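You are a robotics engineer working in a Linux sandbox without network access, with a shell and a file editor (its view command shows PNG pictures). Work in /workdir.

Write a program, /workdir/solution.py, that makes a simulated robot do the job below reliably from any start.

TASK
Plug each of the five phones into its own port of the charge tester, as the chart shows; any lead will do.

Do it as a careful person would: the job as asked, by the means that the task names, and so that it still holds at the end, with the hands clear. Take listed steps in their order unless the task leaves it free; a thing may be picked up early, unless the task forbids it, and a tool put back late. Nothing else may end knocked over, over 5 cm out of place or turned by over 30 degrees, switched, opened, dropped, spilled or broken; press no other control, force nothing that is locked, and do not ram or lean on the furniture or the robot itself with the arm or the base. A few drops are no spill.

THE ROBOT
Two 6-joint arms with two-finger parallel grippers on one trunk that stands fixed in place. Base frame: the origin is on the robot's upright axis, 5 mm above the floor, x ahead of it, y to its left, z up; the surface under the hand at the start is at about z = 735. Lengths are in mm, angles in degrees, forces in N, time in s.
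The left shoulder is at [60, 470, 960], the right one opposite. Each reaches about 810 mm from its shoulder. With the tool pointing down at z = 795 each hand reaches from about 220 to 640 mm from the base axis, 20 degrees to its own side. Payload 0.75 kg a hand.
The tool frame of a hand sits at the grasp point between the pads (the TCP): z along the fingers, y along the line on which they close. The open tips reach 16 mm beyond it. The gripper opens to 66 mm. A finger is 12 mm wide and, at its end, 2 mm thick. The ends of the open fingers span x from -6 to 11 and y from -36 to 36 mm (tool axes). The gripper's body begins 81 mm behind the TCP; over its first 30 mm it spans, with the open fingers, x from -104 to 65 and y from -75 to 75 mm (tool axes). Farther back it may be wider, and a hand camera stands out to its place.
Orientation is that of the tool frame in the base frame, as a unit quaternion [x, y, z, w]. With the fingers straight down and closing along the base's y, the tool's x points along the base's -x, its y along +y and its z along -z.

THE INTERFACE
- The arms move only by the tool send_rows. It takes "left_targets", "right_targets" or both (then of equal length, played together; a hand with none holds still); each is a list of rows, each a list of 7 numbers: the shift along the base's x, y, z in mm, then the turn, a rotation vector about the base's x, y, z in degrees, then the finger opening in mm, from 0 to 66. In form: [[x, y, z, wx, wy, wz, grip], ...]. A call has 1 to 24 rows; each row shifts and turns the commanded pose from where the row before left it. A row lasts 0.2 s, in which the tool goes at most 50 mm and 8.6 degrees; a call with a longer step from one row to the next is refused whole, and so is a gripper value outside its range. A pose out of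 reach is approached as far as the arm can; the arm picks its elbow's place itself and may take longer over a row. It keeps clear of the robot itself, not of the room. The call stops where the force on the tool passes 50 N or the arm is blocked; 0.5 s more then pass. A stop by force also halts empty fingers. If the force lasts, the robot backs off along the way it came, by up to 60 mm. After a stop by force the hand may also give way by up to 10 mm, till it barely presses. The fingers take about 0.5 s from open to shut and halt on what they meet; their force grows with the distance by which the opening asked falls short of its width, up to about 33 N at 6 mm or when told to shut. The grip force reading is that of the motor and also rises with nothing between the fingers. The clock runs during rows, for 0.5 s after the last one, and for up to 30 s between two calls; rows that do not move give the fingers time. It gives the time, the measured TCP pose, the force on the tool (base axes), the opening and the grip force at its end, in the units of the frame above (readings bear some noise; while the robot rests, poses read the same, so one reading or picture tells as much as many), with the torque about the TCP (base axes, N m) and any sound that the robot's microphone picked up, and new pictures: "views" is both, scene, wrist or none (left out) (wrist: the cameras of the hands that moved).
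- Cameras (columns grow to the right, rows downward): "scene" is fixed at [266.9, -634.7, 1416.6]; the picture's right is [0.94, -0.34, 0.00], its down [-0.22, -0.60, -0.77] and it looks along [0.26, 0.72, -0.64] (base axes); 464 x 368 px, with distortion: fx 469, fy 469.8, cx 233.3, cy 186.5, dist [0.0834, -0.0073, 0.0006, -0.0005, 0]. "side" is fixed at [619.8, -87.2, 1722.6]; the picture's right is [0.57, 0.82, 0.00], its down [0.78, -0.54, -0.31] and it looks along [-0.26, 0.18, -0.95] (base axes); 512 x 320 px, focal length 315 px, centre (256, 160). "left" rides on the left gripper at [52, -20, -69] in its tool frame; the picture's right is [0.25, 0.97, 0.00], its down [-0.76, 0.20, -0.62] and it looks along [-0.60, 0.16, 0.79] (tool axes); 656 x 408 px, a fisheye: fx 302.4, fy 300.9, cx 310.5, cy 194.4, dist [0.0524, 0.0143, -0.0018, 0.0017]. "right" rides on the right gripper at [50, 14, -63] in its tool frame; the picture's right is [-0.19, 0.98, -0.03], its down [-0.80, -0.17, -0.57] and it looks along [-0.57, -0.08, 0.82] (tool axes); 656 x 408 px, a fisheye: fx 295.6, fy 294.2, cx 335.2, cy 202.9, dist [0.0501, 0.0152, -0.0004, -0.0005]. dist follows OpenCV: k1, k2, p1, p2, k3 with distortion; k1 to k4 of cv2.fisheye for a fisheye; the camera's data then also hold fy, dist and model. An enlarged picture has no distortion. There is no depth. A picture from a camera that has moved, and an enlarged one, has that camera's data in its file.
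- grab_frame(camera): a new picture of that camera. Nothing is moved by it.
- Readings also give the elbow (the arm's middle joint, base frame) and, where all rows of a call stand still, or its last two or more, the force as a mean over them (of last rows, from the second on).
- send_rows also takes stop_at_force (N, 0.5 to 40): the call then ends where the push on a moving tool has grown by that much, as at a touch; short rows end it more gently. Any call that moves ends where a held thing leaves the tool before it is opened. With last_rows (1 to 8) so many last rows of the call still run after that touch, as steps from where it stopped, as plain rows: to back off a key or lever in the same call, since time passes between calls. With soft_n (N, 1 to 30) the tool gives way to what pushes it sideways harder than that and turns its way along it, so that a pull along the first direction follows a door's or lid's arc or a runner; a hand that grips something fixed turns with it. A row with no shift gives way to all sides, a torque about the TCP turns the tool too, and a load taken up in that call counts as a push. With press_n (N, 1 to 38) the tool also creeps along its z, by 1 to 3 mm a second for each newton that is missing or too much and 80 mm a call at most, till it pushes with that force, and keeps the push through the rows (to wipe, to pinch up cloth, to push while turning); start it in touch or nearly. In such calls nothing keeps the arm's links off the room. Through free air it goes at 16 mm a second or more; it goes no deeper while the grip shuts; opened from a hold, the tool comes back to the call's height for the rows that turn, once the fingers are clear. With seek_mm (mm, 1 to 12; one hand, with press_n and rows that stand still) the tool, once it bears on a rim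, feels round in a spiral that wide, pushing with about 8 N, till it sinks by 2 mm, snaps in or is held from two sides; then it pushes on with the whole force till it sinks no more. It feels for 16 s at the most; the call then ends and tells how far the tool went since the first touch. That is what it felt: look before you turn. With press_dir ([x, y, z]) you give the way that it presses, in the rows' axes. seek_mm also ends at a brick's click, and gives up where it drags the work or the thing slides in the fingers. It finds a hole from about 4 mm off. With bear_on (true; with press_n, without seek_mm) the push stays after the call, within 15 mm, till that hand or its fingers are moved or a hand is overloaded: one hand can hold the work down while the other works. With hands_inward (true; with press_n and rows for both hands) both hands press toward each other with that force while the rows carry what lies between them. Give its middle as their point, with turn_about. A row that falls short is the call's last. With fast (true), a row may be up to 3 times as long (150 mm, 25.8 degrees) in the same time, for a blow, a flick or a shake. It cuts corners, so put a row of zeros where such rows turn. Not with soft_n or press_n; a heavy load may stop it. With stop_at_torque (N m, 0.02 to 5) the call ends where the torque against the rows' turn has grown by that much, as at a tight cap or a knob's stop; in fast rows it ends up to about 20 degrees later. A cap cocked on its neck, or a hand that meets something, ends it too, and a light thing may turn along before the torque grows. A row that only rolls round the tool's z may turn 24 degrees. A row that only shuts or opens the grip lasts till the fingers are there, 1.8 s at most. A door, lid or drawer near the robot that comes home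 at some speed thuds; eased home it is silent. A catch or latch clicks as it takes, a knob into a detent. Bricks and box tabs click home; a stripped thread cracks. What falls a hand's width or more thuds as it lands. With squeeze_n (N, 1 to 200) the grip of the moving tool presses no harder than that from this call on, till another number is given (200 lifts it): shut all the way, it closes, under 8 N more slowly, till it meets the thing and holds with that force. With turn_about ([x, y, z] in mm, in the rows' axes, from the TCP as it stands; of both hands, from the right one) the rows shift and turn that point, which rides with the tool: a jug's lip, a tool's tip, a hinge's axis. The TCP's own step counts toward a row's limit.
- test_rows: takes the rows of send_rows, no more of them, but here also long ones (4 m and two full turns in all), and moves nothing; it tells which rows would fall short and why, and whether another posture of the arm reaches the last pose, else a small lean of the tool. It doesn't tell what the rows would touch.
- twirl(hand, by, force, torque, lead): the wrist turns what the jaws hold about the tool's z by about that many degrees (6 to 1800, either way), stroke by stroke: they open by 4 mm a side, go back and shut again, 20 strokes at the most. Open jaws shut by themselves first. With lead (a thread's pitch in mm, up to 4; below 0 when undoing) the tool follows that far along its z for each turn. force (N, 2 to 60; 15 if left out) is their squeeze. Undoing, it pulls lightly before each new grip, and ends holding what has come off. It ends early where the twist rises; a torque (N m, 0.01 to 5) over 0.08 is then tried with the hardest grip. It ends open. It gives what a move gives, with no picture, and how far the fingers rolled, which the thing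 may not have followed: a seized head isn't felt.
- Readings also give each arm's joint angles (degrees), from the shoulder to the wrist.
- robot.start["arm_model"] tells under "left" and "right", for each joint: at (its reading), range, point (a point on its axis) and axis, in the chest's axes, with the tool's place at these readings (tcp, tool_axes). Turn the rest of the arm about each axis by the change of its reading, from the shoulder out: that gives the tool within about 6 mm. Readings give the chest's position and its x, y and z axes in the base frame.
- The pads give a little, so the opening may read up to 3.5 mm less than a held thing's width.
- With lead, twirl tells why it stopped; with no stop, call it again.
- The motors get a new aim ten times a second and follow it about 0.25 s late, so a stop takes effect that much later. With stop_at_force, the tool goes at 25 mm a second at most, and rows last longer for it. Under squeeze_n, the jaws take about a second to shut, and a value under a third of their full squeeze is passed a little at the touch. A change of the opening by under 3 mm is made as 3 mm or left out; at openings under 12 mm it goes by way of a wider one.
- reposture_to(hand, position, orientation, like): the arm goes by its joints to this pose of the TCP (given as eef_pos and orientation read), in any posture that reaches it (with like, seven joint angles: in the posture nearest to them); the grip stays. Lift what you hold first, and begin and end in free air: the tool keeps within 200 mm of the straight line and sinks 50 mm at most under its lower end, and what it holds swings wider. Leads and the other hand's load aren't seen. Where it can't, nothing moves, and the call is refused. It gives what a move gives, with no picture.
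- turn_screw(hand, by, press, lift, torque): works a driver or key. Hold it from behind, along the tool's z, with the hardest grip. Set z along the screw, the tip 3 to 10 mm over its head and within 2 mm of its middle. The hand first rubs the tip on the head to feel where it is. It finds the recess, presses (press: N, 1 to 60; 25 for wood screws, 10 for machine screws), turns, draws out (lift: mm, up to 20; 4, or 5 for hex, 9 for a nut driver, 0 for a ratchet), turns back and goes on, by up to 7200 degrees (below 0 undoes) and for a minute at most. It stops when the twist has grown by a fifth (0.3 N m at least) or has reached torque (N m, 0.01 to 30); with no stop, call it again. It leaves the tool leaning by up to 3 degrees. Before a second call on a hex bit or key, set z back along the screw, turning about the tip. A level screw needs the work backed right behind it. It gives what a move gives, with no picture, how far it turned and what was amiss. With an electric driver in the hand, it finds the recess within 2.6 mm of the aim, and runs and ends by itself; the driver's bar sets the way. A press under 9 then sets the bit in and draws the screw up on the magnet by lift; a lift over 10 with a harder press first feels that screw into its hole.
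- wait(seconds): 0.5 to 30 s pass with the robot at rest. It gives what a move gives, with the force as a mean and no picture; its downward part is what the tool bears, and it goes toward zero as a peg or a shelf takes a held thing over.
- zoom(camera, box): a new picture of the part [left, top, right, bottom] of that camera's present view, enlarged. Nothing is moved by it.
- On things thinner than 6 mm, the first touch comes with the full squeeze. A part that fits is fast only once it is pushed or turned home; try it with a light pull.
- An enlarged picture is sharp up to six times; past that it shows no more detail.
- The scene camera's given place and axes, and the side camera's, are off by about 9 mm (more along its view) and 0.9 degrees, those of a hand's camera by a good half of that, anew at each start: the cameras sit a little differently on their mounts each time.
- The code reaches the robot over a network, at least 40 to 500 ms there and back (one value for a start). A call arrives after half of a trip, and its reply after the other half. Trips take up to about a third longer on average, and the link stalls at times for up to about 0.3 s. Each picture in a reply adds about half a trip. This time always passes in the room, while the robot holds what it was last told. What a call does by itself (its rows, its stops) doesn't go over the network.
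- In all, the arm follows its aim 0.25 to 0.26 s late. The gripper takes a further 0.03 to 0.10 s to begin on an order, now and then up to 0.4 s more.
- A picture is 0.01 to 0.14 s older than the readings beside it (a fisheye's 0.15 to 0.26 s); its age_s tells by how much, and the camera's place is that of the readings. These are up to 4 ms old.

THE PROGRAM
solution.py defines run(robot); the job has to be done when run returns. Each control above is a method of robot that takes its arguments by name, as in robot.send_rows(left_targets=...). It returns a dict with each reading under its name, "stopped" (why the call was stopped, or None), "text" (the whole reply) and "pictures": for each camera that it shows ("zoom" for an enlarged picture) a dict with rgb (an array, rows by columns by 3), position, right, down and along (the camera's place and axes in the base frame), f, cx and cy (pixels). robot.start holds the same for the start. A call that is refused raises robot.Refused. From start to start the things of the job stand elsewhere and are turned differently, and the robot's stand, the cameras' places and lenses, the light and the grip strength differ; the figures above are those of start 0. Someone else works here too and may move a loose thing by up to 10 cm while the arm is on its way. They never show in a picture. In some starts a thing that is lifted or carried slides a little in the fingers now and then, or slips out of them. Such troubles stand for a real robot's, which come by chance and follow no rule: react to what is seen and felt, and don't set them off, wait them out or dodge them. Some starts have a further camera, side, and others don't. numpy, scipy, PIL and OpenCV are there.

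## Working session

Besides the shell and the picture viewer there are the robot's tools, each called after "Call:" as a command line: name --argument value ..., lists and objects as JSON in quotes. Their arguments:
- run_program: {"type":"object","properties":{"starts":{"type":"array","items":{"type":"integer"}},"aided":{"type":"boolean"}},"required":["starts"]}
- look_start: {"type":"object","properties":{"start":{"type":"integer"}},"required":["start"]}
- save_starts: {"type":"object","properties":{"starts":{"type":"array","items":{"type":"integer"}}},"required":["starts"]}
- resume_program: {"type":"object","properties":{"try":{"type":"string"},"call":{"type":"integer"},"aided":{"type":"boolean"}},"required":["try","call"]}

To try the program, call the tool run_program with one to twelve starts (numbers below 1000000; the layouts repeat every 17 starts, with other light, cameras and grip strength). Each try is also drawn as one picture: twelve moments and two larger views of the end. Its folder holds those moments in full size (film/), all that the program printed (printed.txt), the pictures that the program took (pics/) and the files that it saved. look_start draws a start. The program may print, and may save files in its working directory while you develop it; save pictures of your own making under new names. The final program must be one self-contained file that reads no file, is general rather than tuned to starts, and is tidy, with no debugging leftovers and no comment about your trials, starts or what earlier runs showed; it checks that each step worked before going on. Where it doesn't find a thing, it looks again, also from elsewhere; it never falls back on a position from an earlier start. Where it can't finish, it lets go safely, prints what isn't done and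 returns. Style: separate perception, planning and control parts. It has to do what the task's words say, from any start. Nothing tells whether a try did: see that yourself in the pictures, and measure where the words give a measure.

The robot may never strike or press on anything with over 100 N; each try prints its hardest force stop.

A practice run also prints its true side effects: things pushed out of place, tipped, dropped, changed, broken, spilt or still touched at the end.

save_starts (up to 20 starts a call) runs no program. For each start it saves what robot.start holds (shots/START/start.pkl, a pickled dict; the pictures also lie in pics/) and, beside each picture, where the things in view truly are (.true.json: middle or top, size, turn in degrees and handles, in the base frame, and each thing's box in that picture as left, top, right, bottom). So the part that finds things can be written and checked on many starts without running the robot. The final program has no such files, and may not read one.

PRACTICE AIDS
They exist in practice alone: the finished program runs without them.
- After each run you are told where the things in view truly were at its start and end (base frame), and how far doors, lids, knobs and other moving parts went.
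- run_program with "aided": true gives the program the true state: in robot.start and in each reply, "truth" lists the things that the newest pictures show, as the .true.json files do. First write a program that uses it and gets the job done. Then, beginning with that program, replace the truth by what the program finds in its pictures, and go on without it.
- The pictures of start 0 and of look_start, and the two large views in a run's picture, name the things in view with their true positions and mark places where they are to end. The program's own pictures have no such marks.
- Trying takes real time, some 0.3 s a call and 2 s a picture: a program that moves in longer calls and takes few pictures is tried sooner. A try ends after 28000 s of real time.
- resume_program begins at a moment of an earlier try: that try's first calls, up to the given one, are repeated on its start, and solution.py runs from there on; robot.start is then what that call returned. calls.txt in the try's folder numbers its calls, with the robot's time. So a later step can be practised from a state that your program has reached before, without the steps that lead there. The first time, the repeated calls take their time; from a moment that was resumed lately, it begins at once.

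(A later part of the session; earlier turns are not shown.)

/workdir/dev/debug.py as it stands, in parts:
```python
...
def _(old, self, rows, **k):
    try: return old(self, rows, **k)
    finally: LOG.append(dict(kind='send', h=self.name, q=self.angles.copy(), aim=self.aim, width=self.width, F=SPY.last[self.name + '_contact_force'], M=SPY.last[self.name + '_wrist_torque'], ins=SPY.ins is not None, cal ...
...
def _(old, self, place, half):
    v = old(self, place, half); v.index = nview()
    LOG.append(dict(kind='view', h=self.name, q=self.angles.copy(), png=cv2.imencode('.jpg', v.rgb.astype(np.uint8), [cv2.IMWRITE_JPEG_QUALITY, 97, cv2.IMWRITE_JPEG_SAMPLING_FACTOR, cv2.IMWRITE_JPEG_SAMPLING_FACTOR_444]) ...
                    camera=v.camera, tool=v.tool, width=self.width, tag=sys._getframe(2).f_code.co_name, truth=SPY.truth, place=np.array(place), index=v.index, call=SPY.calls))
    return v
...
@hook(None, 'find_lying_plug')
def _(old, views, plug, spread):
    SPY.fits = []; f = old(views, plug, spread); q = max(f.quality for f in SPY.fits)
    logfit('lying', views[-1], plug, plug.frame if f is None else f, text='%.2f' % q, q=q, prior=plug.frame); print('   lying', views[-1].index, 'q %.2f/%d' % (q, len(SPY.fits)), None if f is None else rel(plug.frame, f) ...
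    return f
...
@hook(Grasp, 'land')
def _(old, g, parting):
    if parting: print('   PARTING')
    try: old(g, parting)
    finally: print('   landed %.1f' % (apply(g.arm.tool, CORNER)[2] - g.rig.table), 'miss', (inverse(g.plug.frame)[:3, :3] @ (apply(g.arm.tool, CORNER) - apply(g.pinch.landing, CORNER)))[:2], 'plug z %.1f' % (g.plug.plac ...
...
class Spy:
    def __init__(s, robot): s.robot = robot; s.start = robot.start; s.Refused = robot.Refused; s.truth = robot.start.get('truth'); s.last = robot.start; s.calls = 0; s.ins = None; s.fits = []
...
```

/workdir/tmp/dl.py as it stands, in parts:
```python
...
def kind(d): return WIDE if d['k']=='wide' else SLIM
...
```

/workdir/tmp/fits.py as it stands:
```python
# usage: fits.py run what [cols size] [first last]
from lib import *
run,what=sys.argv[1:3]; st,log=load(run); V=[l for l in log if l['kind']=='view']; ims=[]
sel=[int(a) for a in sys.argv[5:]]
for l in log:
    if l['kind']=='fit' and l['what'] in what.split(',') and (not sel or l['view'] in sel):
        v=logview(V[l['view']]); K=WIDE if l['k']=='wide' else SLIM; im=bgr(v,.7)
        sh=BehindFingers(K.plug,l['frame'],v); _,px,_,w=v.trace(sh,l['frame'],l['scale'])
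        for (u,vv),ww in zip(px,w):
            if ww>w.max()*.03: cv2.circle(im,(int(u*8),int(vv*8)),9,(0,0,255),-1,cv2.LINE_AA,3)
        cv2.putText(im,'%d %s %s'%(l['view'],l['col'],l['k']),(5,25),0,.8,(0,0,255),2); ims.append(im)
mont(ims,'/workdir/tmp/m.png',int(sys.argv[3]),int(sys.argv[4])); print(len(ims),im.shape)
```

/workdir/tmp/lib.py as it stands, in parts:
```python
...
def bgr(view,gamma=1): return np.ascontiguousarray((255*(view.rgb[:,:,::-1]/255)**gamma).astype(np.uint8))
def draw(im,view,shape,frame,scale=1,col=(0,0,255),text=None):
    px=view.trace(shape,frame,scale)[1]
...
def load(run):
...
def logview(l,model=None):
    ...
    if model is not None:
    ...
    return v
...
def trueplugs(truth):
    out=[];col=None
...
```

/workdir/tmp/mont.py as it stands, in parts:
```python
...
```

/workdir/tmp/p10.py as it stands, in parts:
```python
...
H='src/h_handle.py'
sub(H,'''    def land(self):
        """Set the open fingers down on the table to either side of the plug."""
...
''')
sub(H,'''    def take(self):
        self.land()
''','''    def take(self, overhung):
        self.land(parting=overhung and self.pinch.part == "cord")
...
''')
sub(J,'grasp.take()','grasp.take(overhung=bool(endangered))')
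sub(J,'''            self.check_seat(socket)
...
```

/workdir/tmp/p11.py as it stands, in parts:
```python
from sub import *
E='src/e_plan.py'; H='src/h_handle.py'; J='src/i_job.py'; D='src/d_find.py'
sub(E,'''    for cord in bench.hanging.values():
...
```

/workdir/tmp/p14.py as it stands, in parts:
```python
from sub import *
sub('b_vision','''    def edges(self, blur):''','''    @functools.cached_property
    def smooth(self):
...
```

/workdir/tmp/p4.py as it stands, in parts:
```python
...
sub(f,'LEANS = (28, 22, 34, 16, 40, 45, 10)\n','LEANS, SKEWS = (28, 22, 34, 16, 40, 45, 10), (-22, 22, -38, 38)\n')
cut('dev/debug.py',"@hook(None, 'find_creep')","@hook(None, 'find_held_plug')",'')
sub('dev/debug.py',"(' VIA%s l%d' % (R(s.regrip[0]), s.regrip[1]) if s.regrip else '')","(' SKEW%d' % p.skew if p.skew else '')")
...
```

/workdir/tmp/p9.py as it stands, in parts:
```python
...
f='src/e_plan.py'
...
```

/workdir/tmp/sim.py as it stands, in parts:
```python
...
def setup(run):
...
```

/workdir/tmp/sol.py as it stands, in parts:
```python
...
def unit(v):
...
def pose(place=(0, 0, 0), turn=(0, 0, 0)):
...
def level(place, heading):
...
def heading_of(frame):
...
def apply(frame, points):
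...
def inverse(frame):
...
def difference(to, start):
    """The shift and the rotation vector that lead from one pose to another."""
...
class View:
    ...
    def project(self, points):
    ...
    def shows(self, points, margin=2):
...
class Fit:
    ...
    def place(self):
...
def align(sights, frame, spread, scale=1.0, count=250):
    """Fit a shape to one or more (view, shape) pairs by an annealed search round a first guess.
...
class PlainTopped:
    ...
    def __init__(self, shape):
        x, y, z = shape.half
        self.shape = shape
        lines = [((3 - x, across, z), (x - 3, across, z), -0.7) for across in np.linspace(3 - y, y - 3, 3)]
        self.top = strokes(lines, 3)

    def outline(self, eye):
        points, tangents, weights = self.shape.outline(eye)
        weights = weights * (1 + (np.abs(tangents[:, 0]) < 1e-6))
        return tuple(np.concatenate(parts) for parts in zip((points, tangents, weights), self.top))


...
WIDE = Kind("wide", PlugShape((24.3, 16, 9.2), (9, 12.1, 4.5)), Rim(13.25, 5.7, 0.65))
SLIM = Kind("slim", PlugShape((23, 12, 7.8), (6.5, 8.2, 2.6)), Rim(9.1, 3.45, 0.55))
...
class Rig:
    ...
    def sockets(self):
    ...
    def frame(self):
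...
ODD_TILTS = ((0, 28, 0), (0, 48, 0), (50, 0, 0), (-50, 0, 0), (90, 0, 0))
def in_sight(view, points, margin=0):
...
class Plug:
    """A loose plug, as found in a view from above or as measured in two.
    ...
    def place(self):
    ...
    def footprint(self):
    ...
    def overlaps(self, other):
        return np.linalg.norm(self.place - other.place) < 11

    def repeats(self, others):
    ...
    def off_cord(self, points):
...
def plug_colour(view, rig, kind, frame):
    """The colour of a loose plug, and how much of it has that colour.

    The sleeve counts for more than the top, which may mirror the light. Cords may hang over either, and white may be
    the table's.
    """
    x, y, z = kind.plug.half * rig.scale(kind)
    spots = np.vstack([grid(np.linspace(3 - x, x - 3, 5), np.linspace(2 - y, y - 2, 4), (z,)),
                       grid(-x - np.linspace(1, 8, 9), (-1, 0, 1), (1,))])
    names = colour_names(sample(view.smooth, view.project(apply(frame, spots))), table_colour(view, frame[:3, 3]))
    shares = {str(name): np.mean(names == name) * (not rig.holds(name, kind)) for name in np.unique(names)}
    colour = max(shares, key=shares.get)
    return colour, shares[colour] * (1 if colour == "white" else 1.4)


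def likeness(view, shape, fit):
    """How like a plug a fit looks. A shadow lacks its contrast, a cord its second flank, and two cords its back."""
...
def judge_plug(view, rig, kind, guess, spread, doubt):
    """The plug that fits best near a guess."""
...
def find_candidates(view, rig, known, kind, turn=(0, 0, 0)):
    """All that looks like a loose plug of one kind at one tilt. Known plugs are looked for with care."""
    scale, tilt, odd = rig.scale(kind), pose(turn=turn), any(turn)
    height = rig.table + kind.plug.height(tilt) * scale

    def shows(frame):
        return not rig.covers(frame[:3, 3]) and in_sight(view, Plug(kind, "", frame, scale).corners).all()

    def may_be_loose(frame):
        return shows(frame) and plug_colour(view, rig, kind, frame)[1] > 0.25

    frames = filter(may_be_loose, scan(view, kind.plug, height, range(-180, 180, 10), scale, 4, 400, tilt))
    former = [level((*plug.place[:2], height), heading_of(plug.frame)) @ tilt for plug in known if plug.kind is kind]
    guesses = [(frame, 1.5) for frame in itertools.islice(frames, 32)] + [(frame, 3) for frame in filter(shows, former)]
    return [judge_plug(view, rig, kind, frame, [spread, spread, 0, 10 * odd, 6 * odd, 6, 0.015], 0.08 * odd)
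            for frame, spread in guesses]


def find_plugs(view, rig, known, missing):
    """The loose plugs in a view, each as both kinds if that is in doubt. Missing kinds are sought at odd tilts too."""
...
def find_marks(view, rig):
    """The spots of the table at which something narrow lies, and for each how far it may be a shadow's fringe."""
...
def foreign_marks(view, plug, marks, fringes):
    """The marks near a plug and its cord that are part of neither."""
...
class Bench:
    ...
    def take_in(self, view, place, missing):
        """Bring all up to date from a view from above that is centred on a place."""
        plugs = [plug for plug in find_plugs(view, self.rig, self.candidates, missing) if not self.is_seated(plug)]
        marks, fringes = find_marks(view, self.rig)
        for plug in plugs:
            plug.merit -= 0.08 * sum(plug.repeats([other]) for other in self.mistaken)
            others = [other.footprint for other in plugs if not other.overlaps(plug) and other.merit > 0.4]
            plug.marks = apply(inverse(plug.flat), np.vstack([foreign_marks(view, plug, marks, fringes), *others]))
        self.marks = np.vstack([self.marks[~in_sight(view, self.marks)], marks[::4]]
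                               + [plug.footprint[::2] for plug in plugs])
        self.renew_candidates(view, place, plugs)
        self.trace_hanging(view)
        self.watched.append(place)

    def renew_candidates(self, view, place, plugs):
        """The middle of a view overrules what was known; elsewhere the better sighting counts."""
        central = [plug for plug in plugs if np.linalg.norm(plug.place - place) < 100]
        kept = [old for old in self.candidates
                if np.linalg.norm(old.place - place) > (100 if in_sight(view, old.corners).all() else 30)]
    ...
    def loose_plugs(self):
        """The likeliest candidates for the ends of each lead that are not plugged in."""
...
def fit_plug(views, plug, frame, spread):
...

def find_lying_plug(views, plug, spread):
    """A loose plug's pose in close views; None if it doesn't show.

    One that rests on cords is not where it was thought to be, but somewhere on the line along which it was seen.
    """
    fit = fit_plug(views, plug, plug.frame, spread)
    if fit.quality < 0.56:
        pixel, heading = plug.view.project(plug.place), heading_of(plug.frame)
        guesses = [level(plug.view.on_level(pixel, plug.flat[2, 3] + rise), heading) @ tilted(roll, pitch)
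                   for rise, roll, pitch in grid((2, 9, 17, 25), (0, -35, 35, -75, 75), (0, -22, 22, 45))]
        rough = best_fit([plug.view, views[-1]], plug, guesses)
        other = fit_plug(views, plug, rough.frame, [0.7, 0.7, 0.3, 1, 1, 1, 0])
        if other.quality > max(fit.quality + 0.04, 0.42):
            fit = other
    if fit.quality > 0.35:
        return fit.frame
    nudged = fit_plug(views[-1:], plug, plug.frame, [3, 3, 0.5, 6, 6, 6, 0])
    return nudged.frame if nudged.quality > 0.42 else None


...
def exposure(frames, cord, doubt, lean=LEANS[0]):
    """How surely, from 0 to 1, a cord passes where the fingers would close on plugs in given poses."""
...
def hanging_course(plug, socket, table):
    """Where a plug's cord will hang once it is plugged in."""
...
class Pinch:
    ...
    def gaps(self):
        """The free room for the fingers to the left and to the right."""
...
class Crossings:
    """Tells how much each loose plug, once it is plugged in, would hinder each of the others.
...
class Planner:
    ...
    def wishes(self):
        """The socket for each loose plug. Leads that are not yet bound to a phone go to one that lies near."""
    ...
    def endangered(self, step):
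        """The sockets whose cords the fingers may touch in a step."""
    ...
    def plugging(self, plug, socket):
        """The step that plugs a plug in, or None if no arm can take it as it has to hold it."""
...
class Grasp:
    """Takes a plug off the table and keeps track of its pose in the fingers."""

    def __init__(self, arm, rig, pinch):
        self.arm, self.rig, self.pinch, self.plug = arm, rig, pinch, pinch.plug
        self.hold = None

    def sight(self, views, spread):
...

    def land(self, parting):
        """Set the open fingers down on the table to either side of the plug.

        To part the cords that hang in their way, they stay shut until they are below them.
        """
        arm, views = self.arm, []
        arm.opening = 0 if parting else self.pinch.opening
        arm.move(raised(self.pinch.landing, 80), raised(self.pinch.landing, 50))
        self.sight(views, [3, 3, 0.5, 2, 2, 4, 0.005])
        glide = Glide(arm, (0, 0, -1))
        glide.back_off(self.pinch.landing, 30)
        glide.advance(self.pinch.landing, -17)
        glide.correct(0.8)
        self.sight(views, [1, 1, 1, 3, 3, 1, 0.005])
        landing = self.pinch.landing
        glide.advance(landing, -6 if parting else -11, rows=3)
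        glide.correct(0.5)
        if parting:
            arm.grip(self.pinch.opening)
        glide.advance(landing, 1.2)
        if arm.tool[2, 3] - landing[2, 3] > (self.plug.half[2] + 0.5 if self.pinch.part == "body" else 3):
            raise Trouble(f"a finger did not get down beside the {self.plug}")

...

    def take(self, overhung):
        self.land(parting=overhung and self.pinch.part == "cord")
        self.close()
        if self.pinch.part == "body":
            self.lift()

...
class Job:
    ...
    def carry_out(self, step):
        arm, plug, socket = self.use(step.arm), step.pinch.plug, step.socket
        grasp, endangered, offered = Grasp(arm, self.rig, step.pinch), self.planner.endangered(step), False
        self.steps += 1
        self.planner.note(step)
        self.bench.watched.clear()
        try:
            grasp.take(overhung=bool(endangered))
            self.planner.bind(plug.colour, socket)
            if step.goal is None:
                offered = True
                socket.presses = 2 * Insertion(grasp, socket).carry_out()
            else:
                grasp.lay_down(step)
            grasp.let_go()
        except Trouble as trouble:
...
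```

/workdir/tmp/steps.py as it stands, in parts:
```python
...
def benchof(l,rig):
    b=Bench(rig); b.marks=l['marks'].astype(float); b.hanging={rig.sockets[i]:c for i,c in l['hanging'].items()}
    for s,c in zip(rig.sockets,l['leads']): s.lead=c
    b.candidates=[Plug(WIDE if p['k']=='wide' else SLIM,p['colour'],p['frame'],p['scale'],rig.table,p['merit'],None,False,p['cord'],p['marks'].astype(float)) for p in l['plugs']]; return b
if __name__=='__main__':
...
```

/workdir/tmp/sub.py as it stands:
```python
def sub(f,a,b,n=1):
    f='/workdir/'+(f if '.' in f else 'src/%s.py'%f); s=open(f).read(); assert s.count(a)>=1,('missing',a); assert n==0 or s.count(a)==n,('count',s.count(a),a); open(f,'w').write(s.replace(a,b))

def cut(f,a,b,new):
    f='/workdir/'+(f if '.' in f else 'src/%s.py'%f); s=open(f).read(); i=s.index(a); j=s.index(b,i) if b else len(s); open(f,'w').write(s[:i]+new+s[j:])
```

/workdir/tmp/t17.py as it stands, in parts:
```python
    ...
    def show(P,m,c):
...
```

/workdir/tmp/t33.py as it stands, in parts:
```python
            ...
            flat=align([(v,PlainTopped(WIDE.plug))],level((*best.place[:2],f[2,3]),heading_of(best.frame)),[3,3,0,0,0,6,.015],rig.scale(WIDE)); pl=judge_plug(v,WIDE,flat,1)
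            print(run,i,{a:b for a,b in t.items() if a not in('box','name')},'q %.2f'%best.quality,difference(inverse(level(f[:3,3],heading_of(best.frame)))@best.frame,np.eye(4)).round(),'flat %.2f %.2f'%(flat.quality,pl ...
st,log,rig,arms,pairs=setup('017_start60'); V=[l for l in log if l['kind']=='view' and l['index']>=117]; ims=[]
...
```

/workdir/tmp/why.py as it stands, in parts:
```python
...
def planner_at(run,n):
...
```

View /workdir/tmp/m.png

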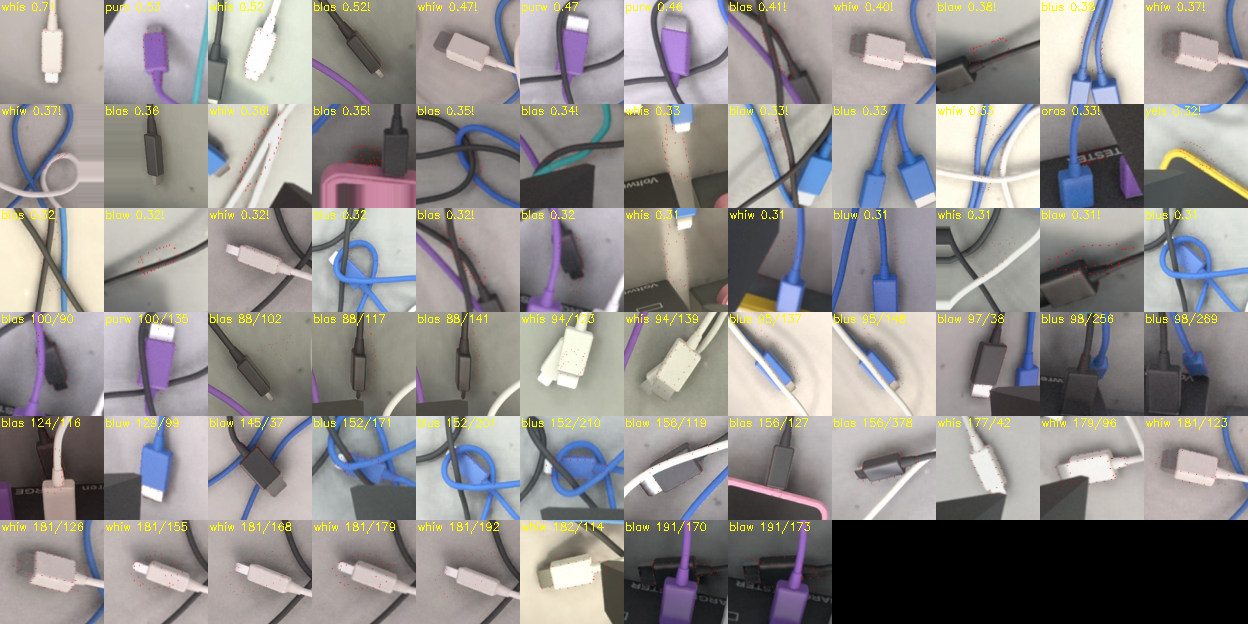

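```bash
cd /workdir/tmp && cat > t98.py <<'E'
from why import *
st,log,rig,arms,pairs=setup('034_start181'); b=benchof([x for x in log if x['kind']=='step'][-1],rig); ims=[]
for l in log:
    if l['kind']=='view' and l['index'] in (123,155,168,179,192):
        v=logview(l); t=[t for t in trueplugs(l['truth']) if t[:2]==('white','wide')][0]
        P=sorted([p for tu in ((0,0,0),)+ODD_TILTS for K in (WIDE,) for p in find_candidates(v,rig,[],K,tu) if np.linalg.norm((p.place-t[2])[:2])<15],key=lambda p:-p.merit)[:1]
        for p in P:
            best=max((align([(v,WIDE.plug)],level(p.place,heading_of(p.frame)+h)@pose(turn=(r,0,0)),[2,2,2,15,12,6,0.03],p.scale,count=300) for r in (-60,90,60) for h in (0,180)),key=lambda f:f.quality)
            print(l['index'],t[4]['tilt'],'z %.1f'%(t[2][2]-rig.table),'%.2f'%p.merit,p.frame[2,:3],plug_colour(v,rig,WIDE,p.frame),'| free q %.2f like %.2f s %.2f'%(best.quality,likeness(v,WIDE.plug,best),best.scale/p.scale),best.frame[2,:3],plug_colour(v,rig,WIDE,best.frame))
            im=bgr(v); draw(im,v,WIDE.plug,p.frame,p.scale); draw(im,v,WIDE.plug,best.frame,best.scale,(0,160,0)); ims.append(cv2.resize(cv2.getRectSubPix(im,(150,150),tuple(map(float,v.project(p.place)))),(240,240)))
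cv2.imwrite('m.png',np.hstack(ims))
E
python3 t98.py
```

```text
123 90 z 6.2 0.53 [-0.07  0.82  0.57] ('white', np.float64(1.0)) | free q 0.60 like 0.66 s 0.98 [-0.05  0.83  0.56] ('white', np.float64(1.0))
155 80 z 8.2 0.39 [0.1  0.98 0.15] ('white', np.float64(1.0)) | free q 0.61 like 0.65 s 0.97 [0.11 0.94 0.31] ('white', np.float64(1.0))
168 80 z 8.2 0.36 [-0.03  0.97 -0.23] ('white', np.float64(1.0)) | free q 0.66 like 0.65 s 0.99 [-0.05  0.99 -0.16] ('white', np.float64(1.0))
179 80 z 8.2 0.39 [0.13 0.98 0.16] ('white', np.float64(1.0)) | free q 0.62 like 0.69 s 0.95 [0.09 0.94 0.32] ('white', np.float64(1.0))
192 80 z 8.2 0.45 [-0.11  0.98 -0.19] ('white', np.float64(1.0)) | free q 0.66 like 0.69 s 1.01 [-0.1   0.98 -0.17] ('white', np.float64(1.0))
```

View /workdir/tmp/m.png

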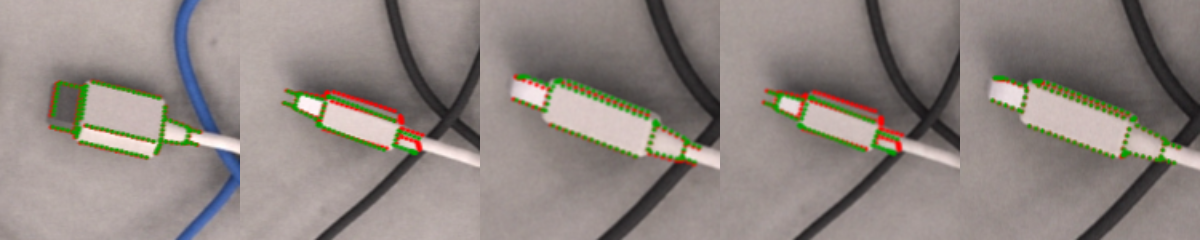

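```bash
cd /workdir/tmp && cat > p17.py <<'E'
from sub import *
sub('d_find','''    return [judge_plug(view, rig, kind, frame, [spread, spread, 0, 10 * odd, 6 * odd, 6, 0.015], 0.08 * odd)
''','''    return [judge_plug(view, rig, kind, frame, [spread, *abs(spread * tilt[1, 1:3]), 12 * odd, 7 * odd, 6, 0.015], odd / 9)
''')
sub('d_find','''    return [judge_plug(view, rig, kind, frame, [spread, *abs(spread * tilt[1, 1:3]), 12 * odd, 7 * odd, 6, 0.015], odd / 9)
''','''    sideways = np.abs(tilt[1, 1:3])
    return [judge_plug(view, rig, kind, frame, [spread, *spread * sideways, 12 * odd, 7 * odd, 6, 0.015], 0.12 * odd)
''')
sub('d_find','np.linspace(2 - y, y - 2, 4), (z,)),','np.linspace(2 - y, y - 2, 4), (z / 3,)),')
sub('b_vision','''z), -0.7) for''','''z), -0.8) for''')
sub('b_vision','''        return tuple(np.concatenate(parts) for parts in zip((points, tangents, weights), self.top))
''','''        top = (*self.top[:2], self.top[2] * max(unit(eye)[2], 0) ** 2)
        return tuple(np.concatenate(parts) for parts in zip((points, tangents, weights), top))
''')
E
python3 p17.py; python3 t98.py | cut -c1-50
cat > t99.py <<'E'
from why import *
st,log,rig,arms,pairs=setup(sys.argv[1]); ims=[]
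for j,l in enumerate(log):
    if l['kind']=='view' and str(l['index']) in sys.argv[2:]:
        b=benchof([x for x in log[j:] if x['kind']=='step'][0],rig); v=logview(l); m,f=find_marks(v,rig); im=bgr(v); im0=im.copy()
        p=min(find_plugs(v,rig,[],[]),key=lambda p:np.linalg.norm(p.place-l['place'])-50*p.merit)
        for u in v.project(foreign_marks(v,p,m,f)).astype(int): cv2.circle(im,tuple(u.tolist()),0,(0,0,255),-1)
        c=tuple(map(float,v.project(p.place))); ims.append(np.vstack([cv2.resize(cv2.getRectSubPix(i,(200,200),c),(260,260)) for i in (im0,im)]))
cv2.imwrite('m.png',np.hstack(ims))
E
python3 t99.py 034_start191 91 92 131 133
```

```text
123 90 z 6.2 0.49 [-0.11  0.81  0.58] ('white', np
155 80 z 8.2 0.48 [0.09 0.95 0.3 ] ('white', np.fl
168 80 z 8.2 0.49 [-0.07  0.99 -0.16] ('white', np
179 80 z 8.2 0.45 [-0.16  0.93 -0.32] ('white', np
192 80 z 8.2 0.54 [-0.12  0.98 -0.17] ('white', np
```

View /workdir/tmp/m.png

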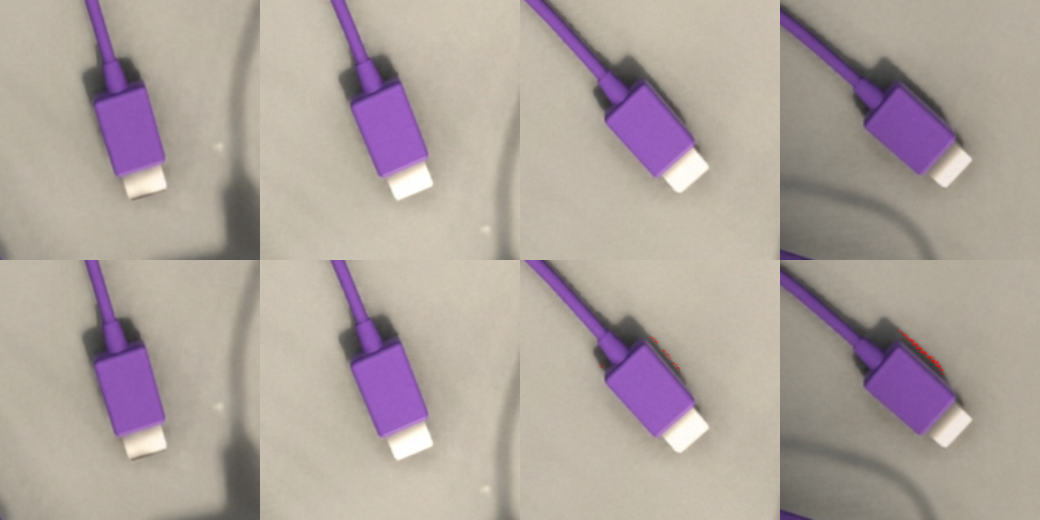

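```bash
cd /workdir/tmp && cat > t100.py <<'E'
from why import *
for n in (4,8,9,11,12,14,18,21):
    pl,b,rig,l=planner_at('034_start191',n); w=pl.wishes(); c=Crossings(w,rig,pl.cover); print('step',n,end=': ')
    for p,s in w.items():
        d=pl.plugging(p,s); print(p.colour[:3]+p.kind.name[0],'%s $%.0f'%(d.pinch.gaps.round().astype(int),d.cost) if d else None,'h%.0f'%c.hindrances[c.plugs.index(p)],end=' | ')
    print()
E
python3 t100.py; grep -E "^  top (91|92|130|131|132|133) " ../runs/034_start191/printed.txt;  python3 steps.py 034_start191 2 0.7 4 11 14 21
```

```text
step 4: blaw [16  2] $4 h22 | bluw [16  4] $2 h11 | blus [ 3 16] $7 h31 | gres [16 16] $0 h11 | grew [16 16] $0 h18 | purw [-8 -8] $14 h11 | whis [16  3] $2 h5 | whiw [-7 -8] $14 h19 | 
step 8: blaw None h18 | bluw [-7 -8] $14 h11 | blus [ 4 16] $2 h23 | grew [-8 -8] $14 h2 | purw [-8 -8] $14 h11 | whiw [16 16] $1 h13 | 
step 9: blaw None h13 | bluw [-7 -8] $14 h11 | blus [ 4 16] $2 h24 | grew [-8 -8] $14 h2 | purw [-8 -8] $14 h10 | whiw [16 16] $1 h13 | 
step 11: blaw None h13 | bluw [-7 -8] $14 h11 | blus [ 4 16] $2 h23 | purw [-7 -8] $14 h2 | whiw [16 16] $1 h13 | 
step 12: blaw None h13 | bluw [-7 -8] $14 h11 | blus [ 4 16] $2 h23 | purw [-8 -8] $14 h2 | whiw [16 16] $1 h13 | 
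step 14: blaw [16  1] $7 h15 | bluw [-8 -8] $14 h11 | blus [16 16] $0 h25 | purw [-8 -8] $14 h2 | whiw [16 16] $0 h10 | 
step 18: blaw None h3 | purw [-8 -8] $14 h2 | 
step 21: blaw None h3 | purw [-10 -10] $16 h3 | 
  top 91 pur-w:0.69 pur-w!:0.55
  top 92 pur-w:0.70 pur-w!:0.53
  top 130 pur-w:0.64 pur-w!:0.48
  top 131 pur-w:0.65 pur-w!:0.48
  top 132 pur-w:0.65 pur-w!:0.49
  top 133 pur-w:0.62 pur-w!:0.53
```

View /workdir/tmp/m.png

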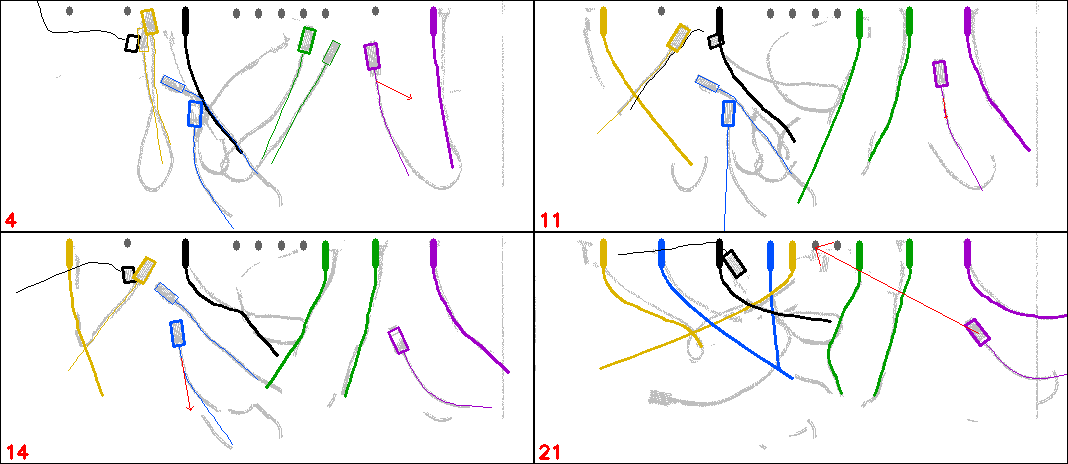

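```bash
cd /workdir/tmp && grep -A4 -E "^STEP (11|14|15|16) " ../runs/034_start179/printed.txt | grep -E "lying|STEP" | cut -c1-100; python3 fits.py 034_start179 lying 5 250 112 113 136 137 154 155 164 165; cat ../src/g_survey.py | sed -n 1,50p
```

```text
STEP 11 c440 v112 black wide 0.59 (-133,177,79) r body@-3 lean 34 [3. 6.] cost 14.0 -> port 4
   lying 112 q 0.46/82 [ 8.79  1.46  3.48 -0.82 38.97 -2.14]
STEP 14 c551 v136 black slim 0.51 (-62,-9,15) r body@-3 lean 22 [16. 10.] cost 25.7 -> REST(-78,21,1
   lying 136 q 0.51/82 [ -1.48   0.78   1.74 -92.22   2.94  -0.67]
STEP 15 c601 v154 black slim 0.30 (-62,-7,19) r body@-3 lean 10 [16.  6.] cost 34.8 -> REST(-78,21,1
   lying 154 q 0.49/82 [  -0.78    0.41   -0.72 -100.92    7.49    3.86]
STEP 16 c627 v164 black slim 0.53 (-61,-9,11) r body@-3 lean 34 [16.  5.] cost 35.4 -> REST(-78,21,1
   lying 164 q 0.46/82 [ 0.47 -0.64 -0.21  1.53 -0.15  1.05]
   lying 165 q 0.44/83 None
5 (656, 656, 3)
# ======================================================================================================================
# Control: looking round
# ======================================================================================================================

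def calibrate_camera(arm):
    """Find the camera's true place on the hand from how it sees the fingers."""
    for x, y in ((300, 120), (260, 200), (340, 60), (240, 100)):
        arm.move(hand_pose((x, arm.side * y, TABLE_GUESS + 120), 0, 0))
        views = []
        for opening in (26, 60):
            arm.grip(opening)
            views.append(arm.look(apply(arm.tool, (2, 0, 10)), 80 + opening))
        fit = find_fingers(views)
        if fit.quality > 0.4:
            arm.mount, arm.opening = inverse(fit.frame) @ arm.mount, 66
            return
    raise Trouble(f"the {arm.name} camera does not make out its fingers")


def face(arm, place, heading, back, up, lean):
    """Bring the hand before a place, or as near to that as the arm reaches."""
    outward = np.degrees(np.arctan2(*(place - arm.chain.points[0])[1::-1]))
    for farther, part, less in ((0, 0, 0), (0, 0, 15), (0, 0.25, 0), (30, 0.3, 0), (60, 0.5, 0), (100, 0.65, 0),
                                (150, 0.8, 0), (200, 0.85, 0), (260, 0.9, 0)):
        turned = heading + part * (outward - heading)
        stance = apply(level(place, turned), (-back - farther, 0, min(up + 0.4 * farther + 50 * part, 170)))
        target = hand_pose(stance, turned, lean - less)
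        if arm.model.reaches(target):
            return arm.move(target)
    raise Trouble(f"the {arm.name} arm gets no view of {np.round(place)}")


def seek_tester(arms):
    """A first guess of the rig, from wherever one of the hands sees its ports."""
    for (x, y, heading), arm in itertools.product(((370, 70, 0), (390, 210, 10), (440, 80, -15), (310, 60, 0)), arms):
        arm.move(hand_pose((x, arm.side * y, TABLE_GUESS + 195), arm.side * heading, 38))
        ahead = level(arm.tool[:3, 3] * (1, 1, 0), arm.side * heading)
        ports = find_ports([arm.look(apply(ahead, (170, across, TABLE_GUESS + 40)), 110) for across in (-150, 0, 150)])
        arm.park()
        if ports:
            return Rig([each.model for each in arms], ports[0][1], ports[-1][1])
    raise Trouble("the tester's ports are nowhere to be seen")


def sight_ports(arm, rig):
    """Show an arm that is not yet calibrated all five ports, so that it cannot take one for another."""
    for stance in ((130, 140, 30), (170, 150, 38), (110, 100, 33)):
        face(arm, rig.frame[:3, 3], heading_of(rig.frame), *stance)
        ports = find_ports([arm.look(rig.frame[:3, 3], 120)])
        if ports:
```

View /workdir/tmp/m.png

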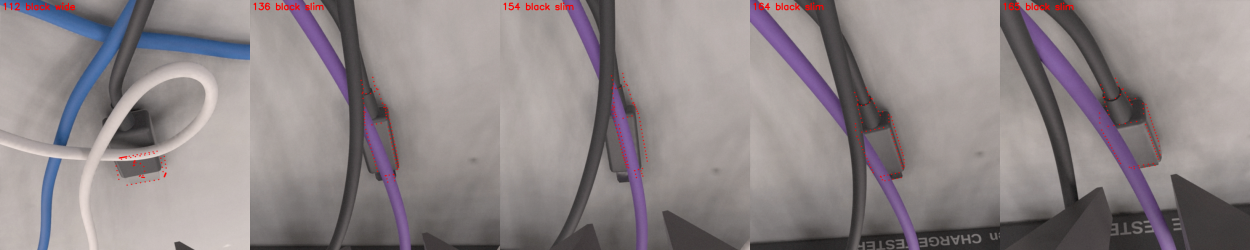

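```bash
cd /workdir/tmp && cat > t101.py <<'E'
from why import *
import dl
out=[]; Q=[]
for f in sorted(glob.glob('../runs/0[23][0-9]_*')):
    run=f.split('/')[-1]
    if run[:3] not in ('022','028','033','034'): continue
    st,log,rig,arms,pairs=setup(run); V={l['index']:l for l in log if l['kind']=='view'}; top={}; prev=None
    for l in log:
        if l['kind']=='step': prev=None; step=l
        if l['kind']=='fit' and l['what']=='top': top.setdefault((l['col'],l['k']),[]).append(l)
        if l['kind']=='fit' and l['what']=='lying':
            Q.append(l['q'])
            if prev is None: t=min(top[l['col'],l['k']][::-1],key=lambda t:np.linalg.norm(t['frame']-l['prior']))
            ch=difference(l['frame'],l['prior'])
            if l['q']<0.5 or np.linalg.norm(ch[3:])>14:
                out.append(dict(run=run,l=l,views=[V[i] for i in ([prev] if prev else [])+[l['view']]],top=V[t['view']],merit=t['merit'],table=rig.table,hanging=step['hanging'],leads=step['leads']))
            prev=l['view']
pickle.dump(out,open('lying.pkl','wb')); print(len(Q),len(out),np.percentile(Q,(2,5,10,25,50)))
E
python3 t101.py; cat > t102.py <<'E'
from lib import *
L=pickle.load(open('lying.pkl','rb')); ims=[]
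for k,d in enumerate(L):
    l=d['l']; K=WIDE if l['k']=='wide' else SLIM; views=[logview(v) for v in d['views']]
    p=Plug(K,l['col'],l['prior'],l['scale'],d['table'],d['merit'],logview(d['top']))
    fit=fit_plug(views,p,p.frame,[3,3,0.5,2,2,4,0.005] if len(views)==1 else [1,1,1,3,3,1,0.005]); v=views[-1]
    other=fit_plug(views,p,l['frame'],[.3,.3,.3,1,1,1,0])
    im=bgr(v,0.8); draw(im,v,K.plug,other.frame,p.scale,(0,200,0)); draw(im,v,K.plug,fit.frame,p.scale)
    c=cv2.resize(cv2.getRectSubPix(im,(400,400),tuple(map(float,v.project(p.place)))),(150,150),interpolation=cv2.INTER_AREA)
    cv2.putText(c,'%d %s m%.2f n%d'%(k,d['run'][9:],d['merit'],len(views)),(1,10),0,.38,(0,255,255),1)
    cv2.putText(c,'%.2f %.2f'%(fit.quality,likeness(v,K.plug,fit)),(1,145),0,.38,(0,0,255),1); cv2.putText(c,'%.2f %.2f'%(other.quality,likeness(v,K.plug,other)),(80,145),0,.38,(0,255,0),1); ims.append(c)
while len(ims)%9: ims.append(ims[0]*0)
cv2.imwrite('m.png',np.vstack([np.hstack(ims[i:i+9]) for i in range(0,len(ims),9)]))
E
python3 t102.py
```

```text
1368 81 [0.45 0.51 0.55 0.6  0.66]
```

View /workdir/tmp/m.png

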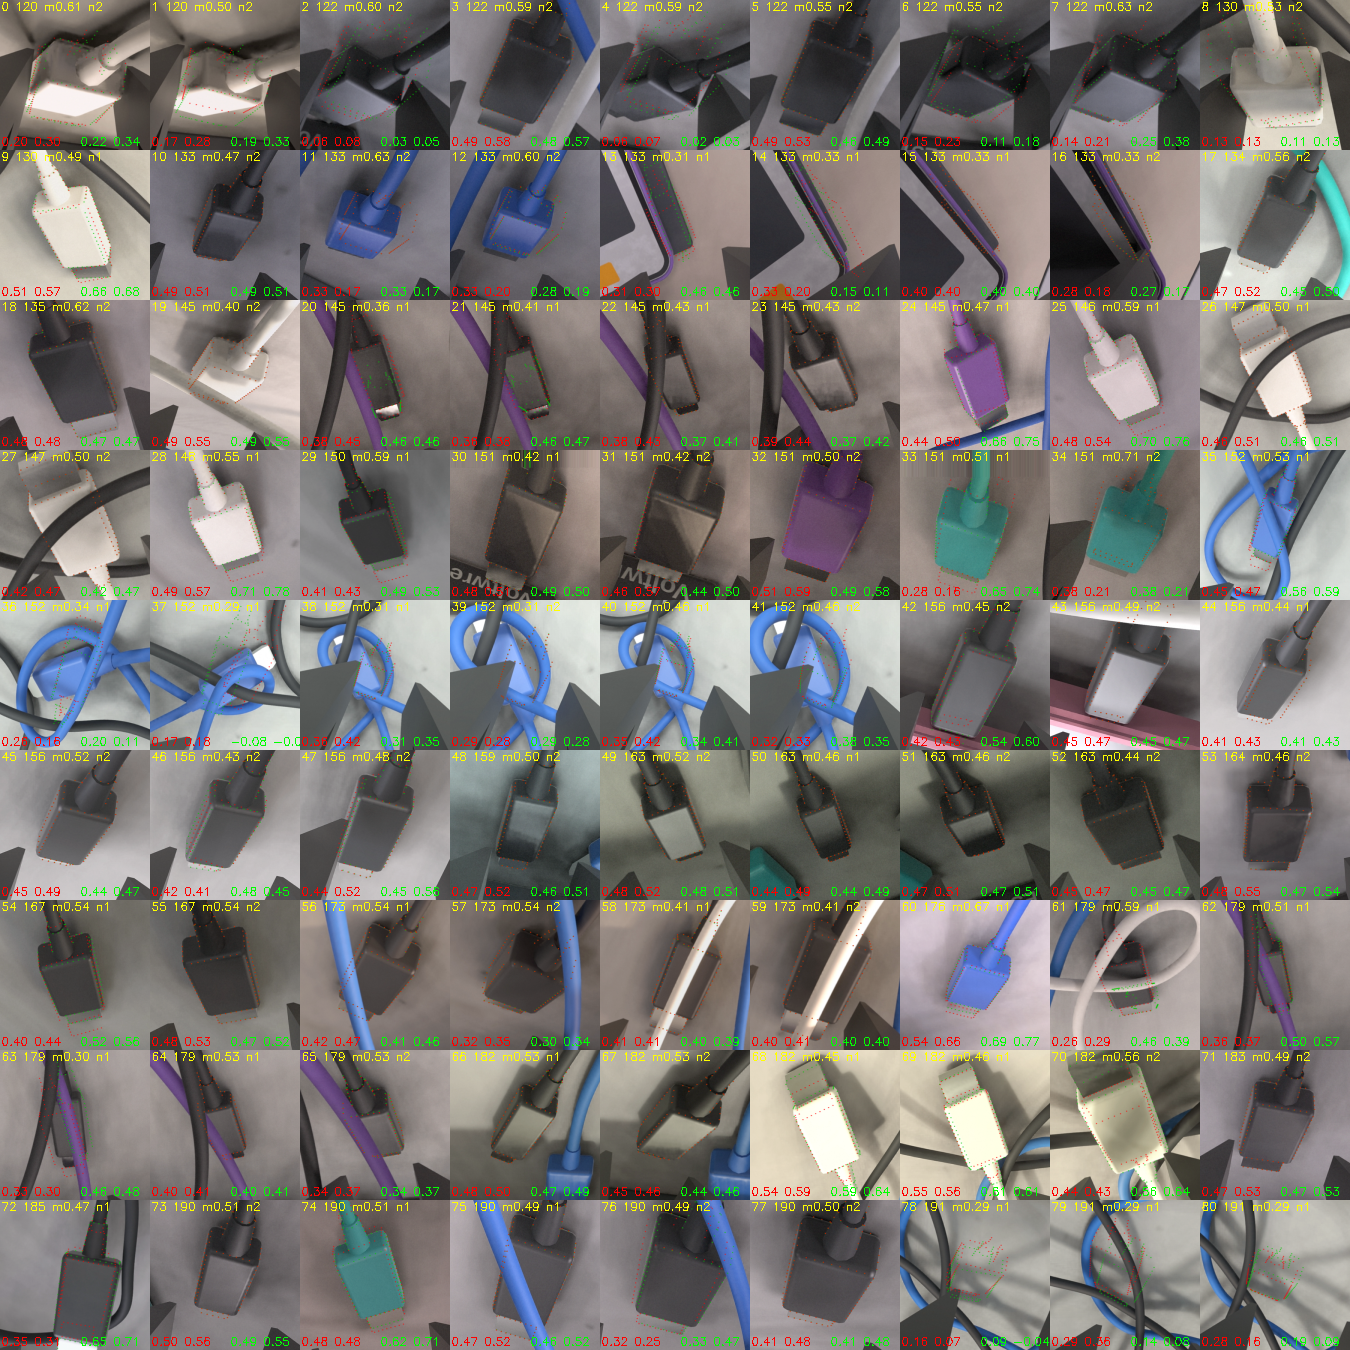

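```bash
cd /workdir/tmp && cat > p18.py <<'E'
from sub import *
sub('d_find','''def find_lying_plug(views, plug, spread):
    """A loose plug's pose in close views; None if it doesn't show.

    One that rests on cords is not where it was thought to be, but somewhere on the line along which it was seen.
    """
    fit = fit_plug(views, plug, plug.frame, spread)
''','''def find_lying_plug(views, plug, spread, overhung):
    """A loose plug's pose in close views; None if it doesn't show.

    One that rests on cords is not where it was thought to be, but somewhere on the line along which it was seen.
    Cords that hang over it hide some of its edges and add false ones.
    """
    fit, clutter = fit_plug(views, plug, plug.frame, spread), 0.11 * (overhung and plug.merit > 0.4)
''')
sub('d_find','''max(fit.quality + 0.04, 0.42):
            fit = other
    if fit.quality > 0.35:''','''max(fit.quality + 0.04, 0.42 + clutter):
            fit = other
    if fit.quality > 0.35 - clutter:''')
sub('d_find','''        return np.linalg.norm(self.place - other.place) < 11
''','''        """Whether another plug lies on the line along which this one was seen."""
        return np.linalg.norm(np.cross(other.place - self.place, unit(self.place - self.view.eye))) < 11
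''')
sub('d_find','''            others = [other.footprint for other in plugs if not other.overlaps(plug) and other.merit > 0.4]
            plug.marks = apply(inverse(plug.flat), np.vstack([foreign_marks(view, plug, marks, fringes), *others]))
        self.marks = np.vstack([self.marks[~in_sight(view, self.marks)], marks[::4]]
                               + [plug.footprint[::2] for plug in plugs])
        self.renew_candidates(view, place, plugs)
''','''        self.renew_candidates(view, place, plugs)
        sure = [plug for plug in self.loose_plugs() if plug.merit > 0.4]
        for plug in plugs:
            others = [other.footprint for other in sure if not plug.overlaps(other)]
            plug.marks = apply(inverse(plug.flat), np.vstack([foreign_marks(view, plug, marks, fringes), *others]))
        self.marks = np.vstack([self.marks[~in_sight(view, self.marks)], marks[::4]]
                               + [plug.footprint[::2] for plug in sure if view.shows(plug.place)])
''')
sub('h_handle','''    def __init__(self, arm, rig, pinch):
        self.arm, self.rig, self.pinch, self.plug = arm, rig, pinch, pinch.plug
        self.hold = None
''','''    def __init__(self, arm, rig, pinch, overhung=False):
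        self.arm, self.rig, self.pinch, self.plug = arm, rig, pinch, pinch.plug
        self.overhung, self.hold = overhung, None
''')
sub('h_handle','find_lying_plug(views, plug, spread)','find_lying_plug(views, plug, spread, self.overhung)')
sub('h_handle','def land(self, parting):','def land(self):')
sub('h_handle','''        arm, views = self.arm, []
''','''        arm, views, parting = self.arm, [], self.overhung and self.pinch.part == "cord"
''')
sub('h_handle','''    def take(self, overhung):
        self.land(parting=overhung and self.pinch.part == "cord")
''','''    def take(self):
        self.land()
''')
sub('i_job','''        grasp, endangered, offered = Grasp(arm, self.rig, step.pinch), self.planner.endangered(step), False
''','''        endangered, offered = self.planner.endangered(step), False
        grasp = Grasp(arm, self.rig, step.pinch, overhung=bool(endangered))
''')
sub('i_job','grasp.take(overhung=bool(endangered))','grasp.take()')
sub('dev/debug.py','''def _(old, views, plug, spread):
    SPY.fits = []; f = old(views, plug, spread);''','''def _(old, views, plug, *a):
    SPY.fits = []; f = old(views, plug, *a);''')
sub('dev/debug.py','''def _(old, g, parting):
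    if parting: print('   PARTING')
    try: old(g, parting)''','''def _(old, g):
    if g.overhung: print('   OVERHUNG')
    try: old(g)''')
sub('tmp/steps.py',"p['merit'],None,False","p['merit'],types.SimpleNamespace(eye=p['frame'][:3,3]+(0,0,270)),False")
E
python3 p18.py
cat > t103.py <<'E'
from why import *
for f in sorted(glob.glob('../runs/0[23][0-9]_*')):
    run=f.split('/')[-1]
    if run[:3] not in sys.argv[1:]: continue
    st,log,rig,arms,pairs=setup(run); S=[l for l in log if l['kind']=='step']; seen=set(); R=lambda p:'(%d,%d)'%tuple(apply(inverse(rig.frame),p)[:2])
    for k,l in enumerate(S):
        b=benchof(l,rig); P=[p for p in b.candidates if p.merit>0.4]
        if not P: continue
        p=min(P,key=lambda p:p.off_cord(l['arrow'][0][None])[0])
        if str(p) in seen: continue
        for s,c in b.hanging.items():
            if exposure(p.flat,c,10)>0.45:
                seen.add(str(p)); i=rig.sockets.index(s); j=max(j for j in range(k) if not S[j]['leads'][i]); col=s.lead
                b0=benchof(S[j],rig); q=[q for q in b0.candidates if str(q)==str(p)]; o=[q for q in b0.candidates if q.colour==col and q.kind is s.kind]
                d=lambda a,c:KDTree(np.linspace(c[:-1],c[1:],4).reshape(-1,3)[:,:2]).query(a.place[:2])[0]
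                print(run[9:],'s%d'%l['n'],str(p)[:-5],R(p.place),'under',col[:3],s.name,'s%d'%S[j]['n'],'pred %d, true course %d, moved %d'%(d(q[0],hanging_course(o[0],s,rig.table)),d(q[0],c),np.linalg.norm(q[0].place-p.place)) if q and o else 'unknown'); break
E
python3 t103.py 028 033 034
```

```text
143 s12 purple wide (-55,-185) under pur phone 3 s0 pred 64, true course 50, moved 43
145 s11 black slim (-63,-3) under pur port 3 s6 pred 50, true course 28, moved 51
145 s18 purple wide (-118,114) under blu port 1 s7 unknown
147 s11 blue wide (-66,113) under bla phone 4 s9 pred 35, true course 41, moved 70
147 s14 purple wide (-34,-153) under gre phone 5 s2 pred 68, true course 68, moved 51
147 s17 white wide (-156,63) under bla phone 4 s9 pred 72, true course 66, moved 78
150 s11 white wide (-38,310) under whi phone 2 s6 pred 6, true course 4, moved 17
151 s9 green slim (-105,-7) under pur port 3 s8 pred 30, true course 35, moved 65
151 s18 green wide (-69,-47) under bla port 4 s7 pred 41, true course 53, moved 108
152 s13 blue wide (-11,220) under blu phone 1 s11 pred 35, true course 35, moved 38
152 s20 blue slim (-125,109) under bla phone 4 s1 pred 58, true course 57, moved 95
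152 s27 white wide (-53,50) under blu port 1 s18 unknown
156 s16 black wide (-58,63) under blu port 1 s9 pred 36, true course 31, moved 33
156 s39 black slim (-86,49) under whi port 2 s14 unknown
164 s18 blue wide (-63,104) under bla phone 4 s13 pred 31, true course 30, moved 78
165 s15 blue wide (-144,35) under bla port 4 s11 pred 70, true course 47, moved 50
167 s12 white wide (-32,310) under whi phone 2 s10 pred 3, true course 2, moved 26
168 s10 purple wide (-46,-177) under gre phone 5 s8 pred 47, true course 42, moved 30
169 s11 black wide (-58,10) under pur port 3 s4 pred 37, true course 29, moved 23
170 s12 purple wide (-42,-155) under gre phone 5 s0 pred 43, true course 36, moved 37
172 s10 black slim (-73,21) under pur port 3 s4 pred 48, true course 43, moved 12
172 s12 black wide (-142,152) under blu phone 1 s5 pred 116, true course 88, moved 90
173 s12 black wide (-60,63) under blu port 1 s10 pred 35, true course 33, moved 30
174 s19 white wide (-68,219) under blu phone 1 s17 pred 20, true course 13, moved 5
175 s14 black wide (-82,309) under whi phone 2 s3 pred 72, true course 72, moved 111
177 s10 purple wide (-10,-182) under pur phone 3 s6 pred 64, true course 64, moved 33
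177 s13 black wide (-52,41) under blu port 1 s4 pred 47, true course 51, moved 40
179 s8 white wide (-113,249) under whi phone 2 s5 pred 24, true course 14, moved 40
179 s9 black wide (-160,155) under blu phone 1 s6 pred 57, true course 29, moved 53
179 s14 black slim (-62,-9) under pur port 3 s4 pred 42, true course 23, moved 52
181 s13 black wide (-88,-1) under pur port 3 s9 pred 78, true course 74, moved 72
182 s13 blue wide (-86,209) under blu phone 1 s6 pred 44, true course 44, moved 71
182 s14 white wide (-99,82) under bla phone 4 s7 pred 126, true course 158, moved 198
184 s11 black wide (-87,-4) under pur port 3 s3 pred 99, true course 91, moved 89
185 s8 green wide (-77,-17) under pur port 3 s7 pred 40, true course 32, moved 48
185 s9 green slim (-163,-68) under pur port 3 s7 pred 49, true course 28, moved 44
185 s19 black wide (-25,112) under blu port 1 s17 pred 41, true course 41, moved 8
190 s12 black wide (-70,64) under blu port 1 s6 pred 36, true course 34, moved 23
```

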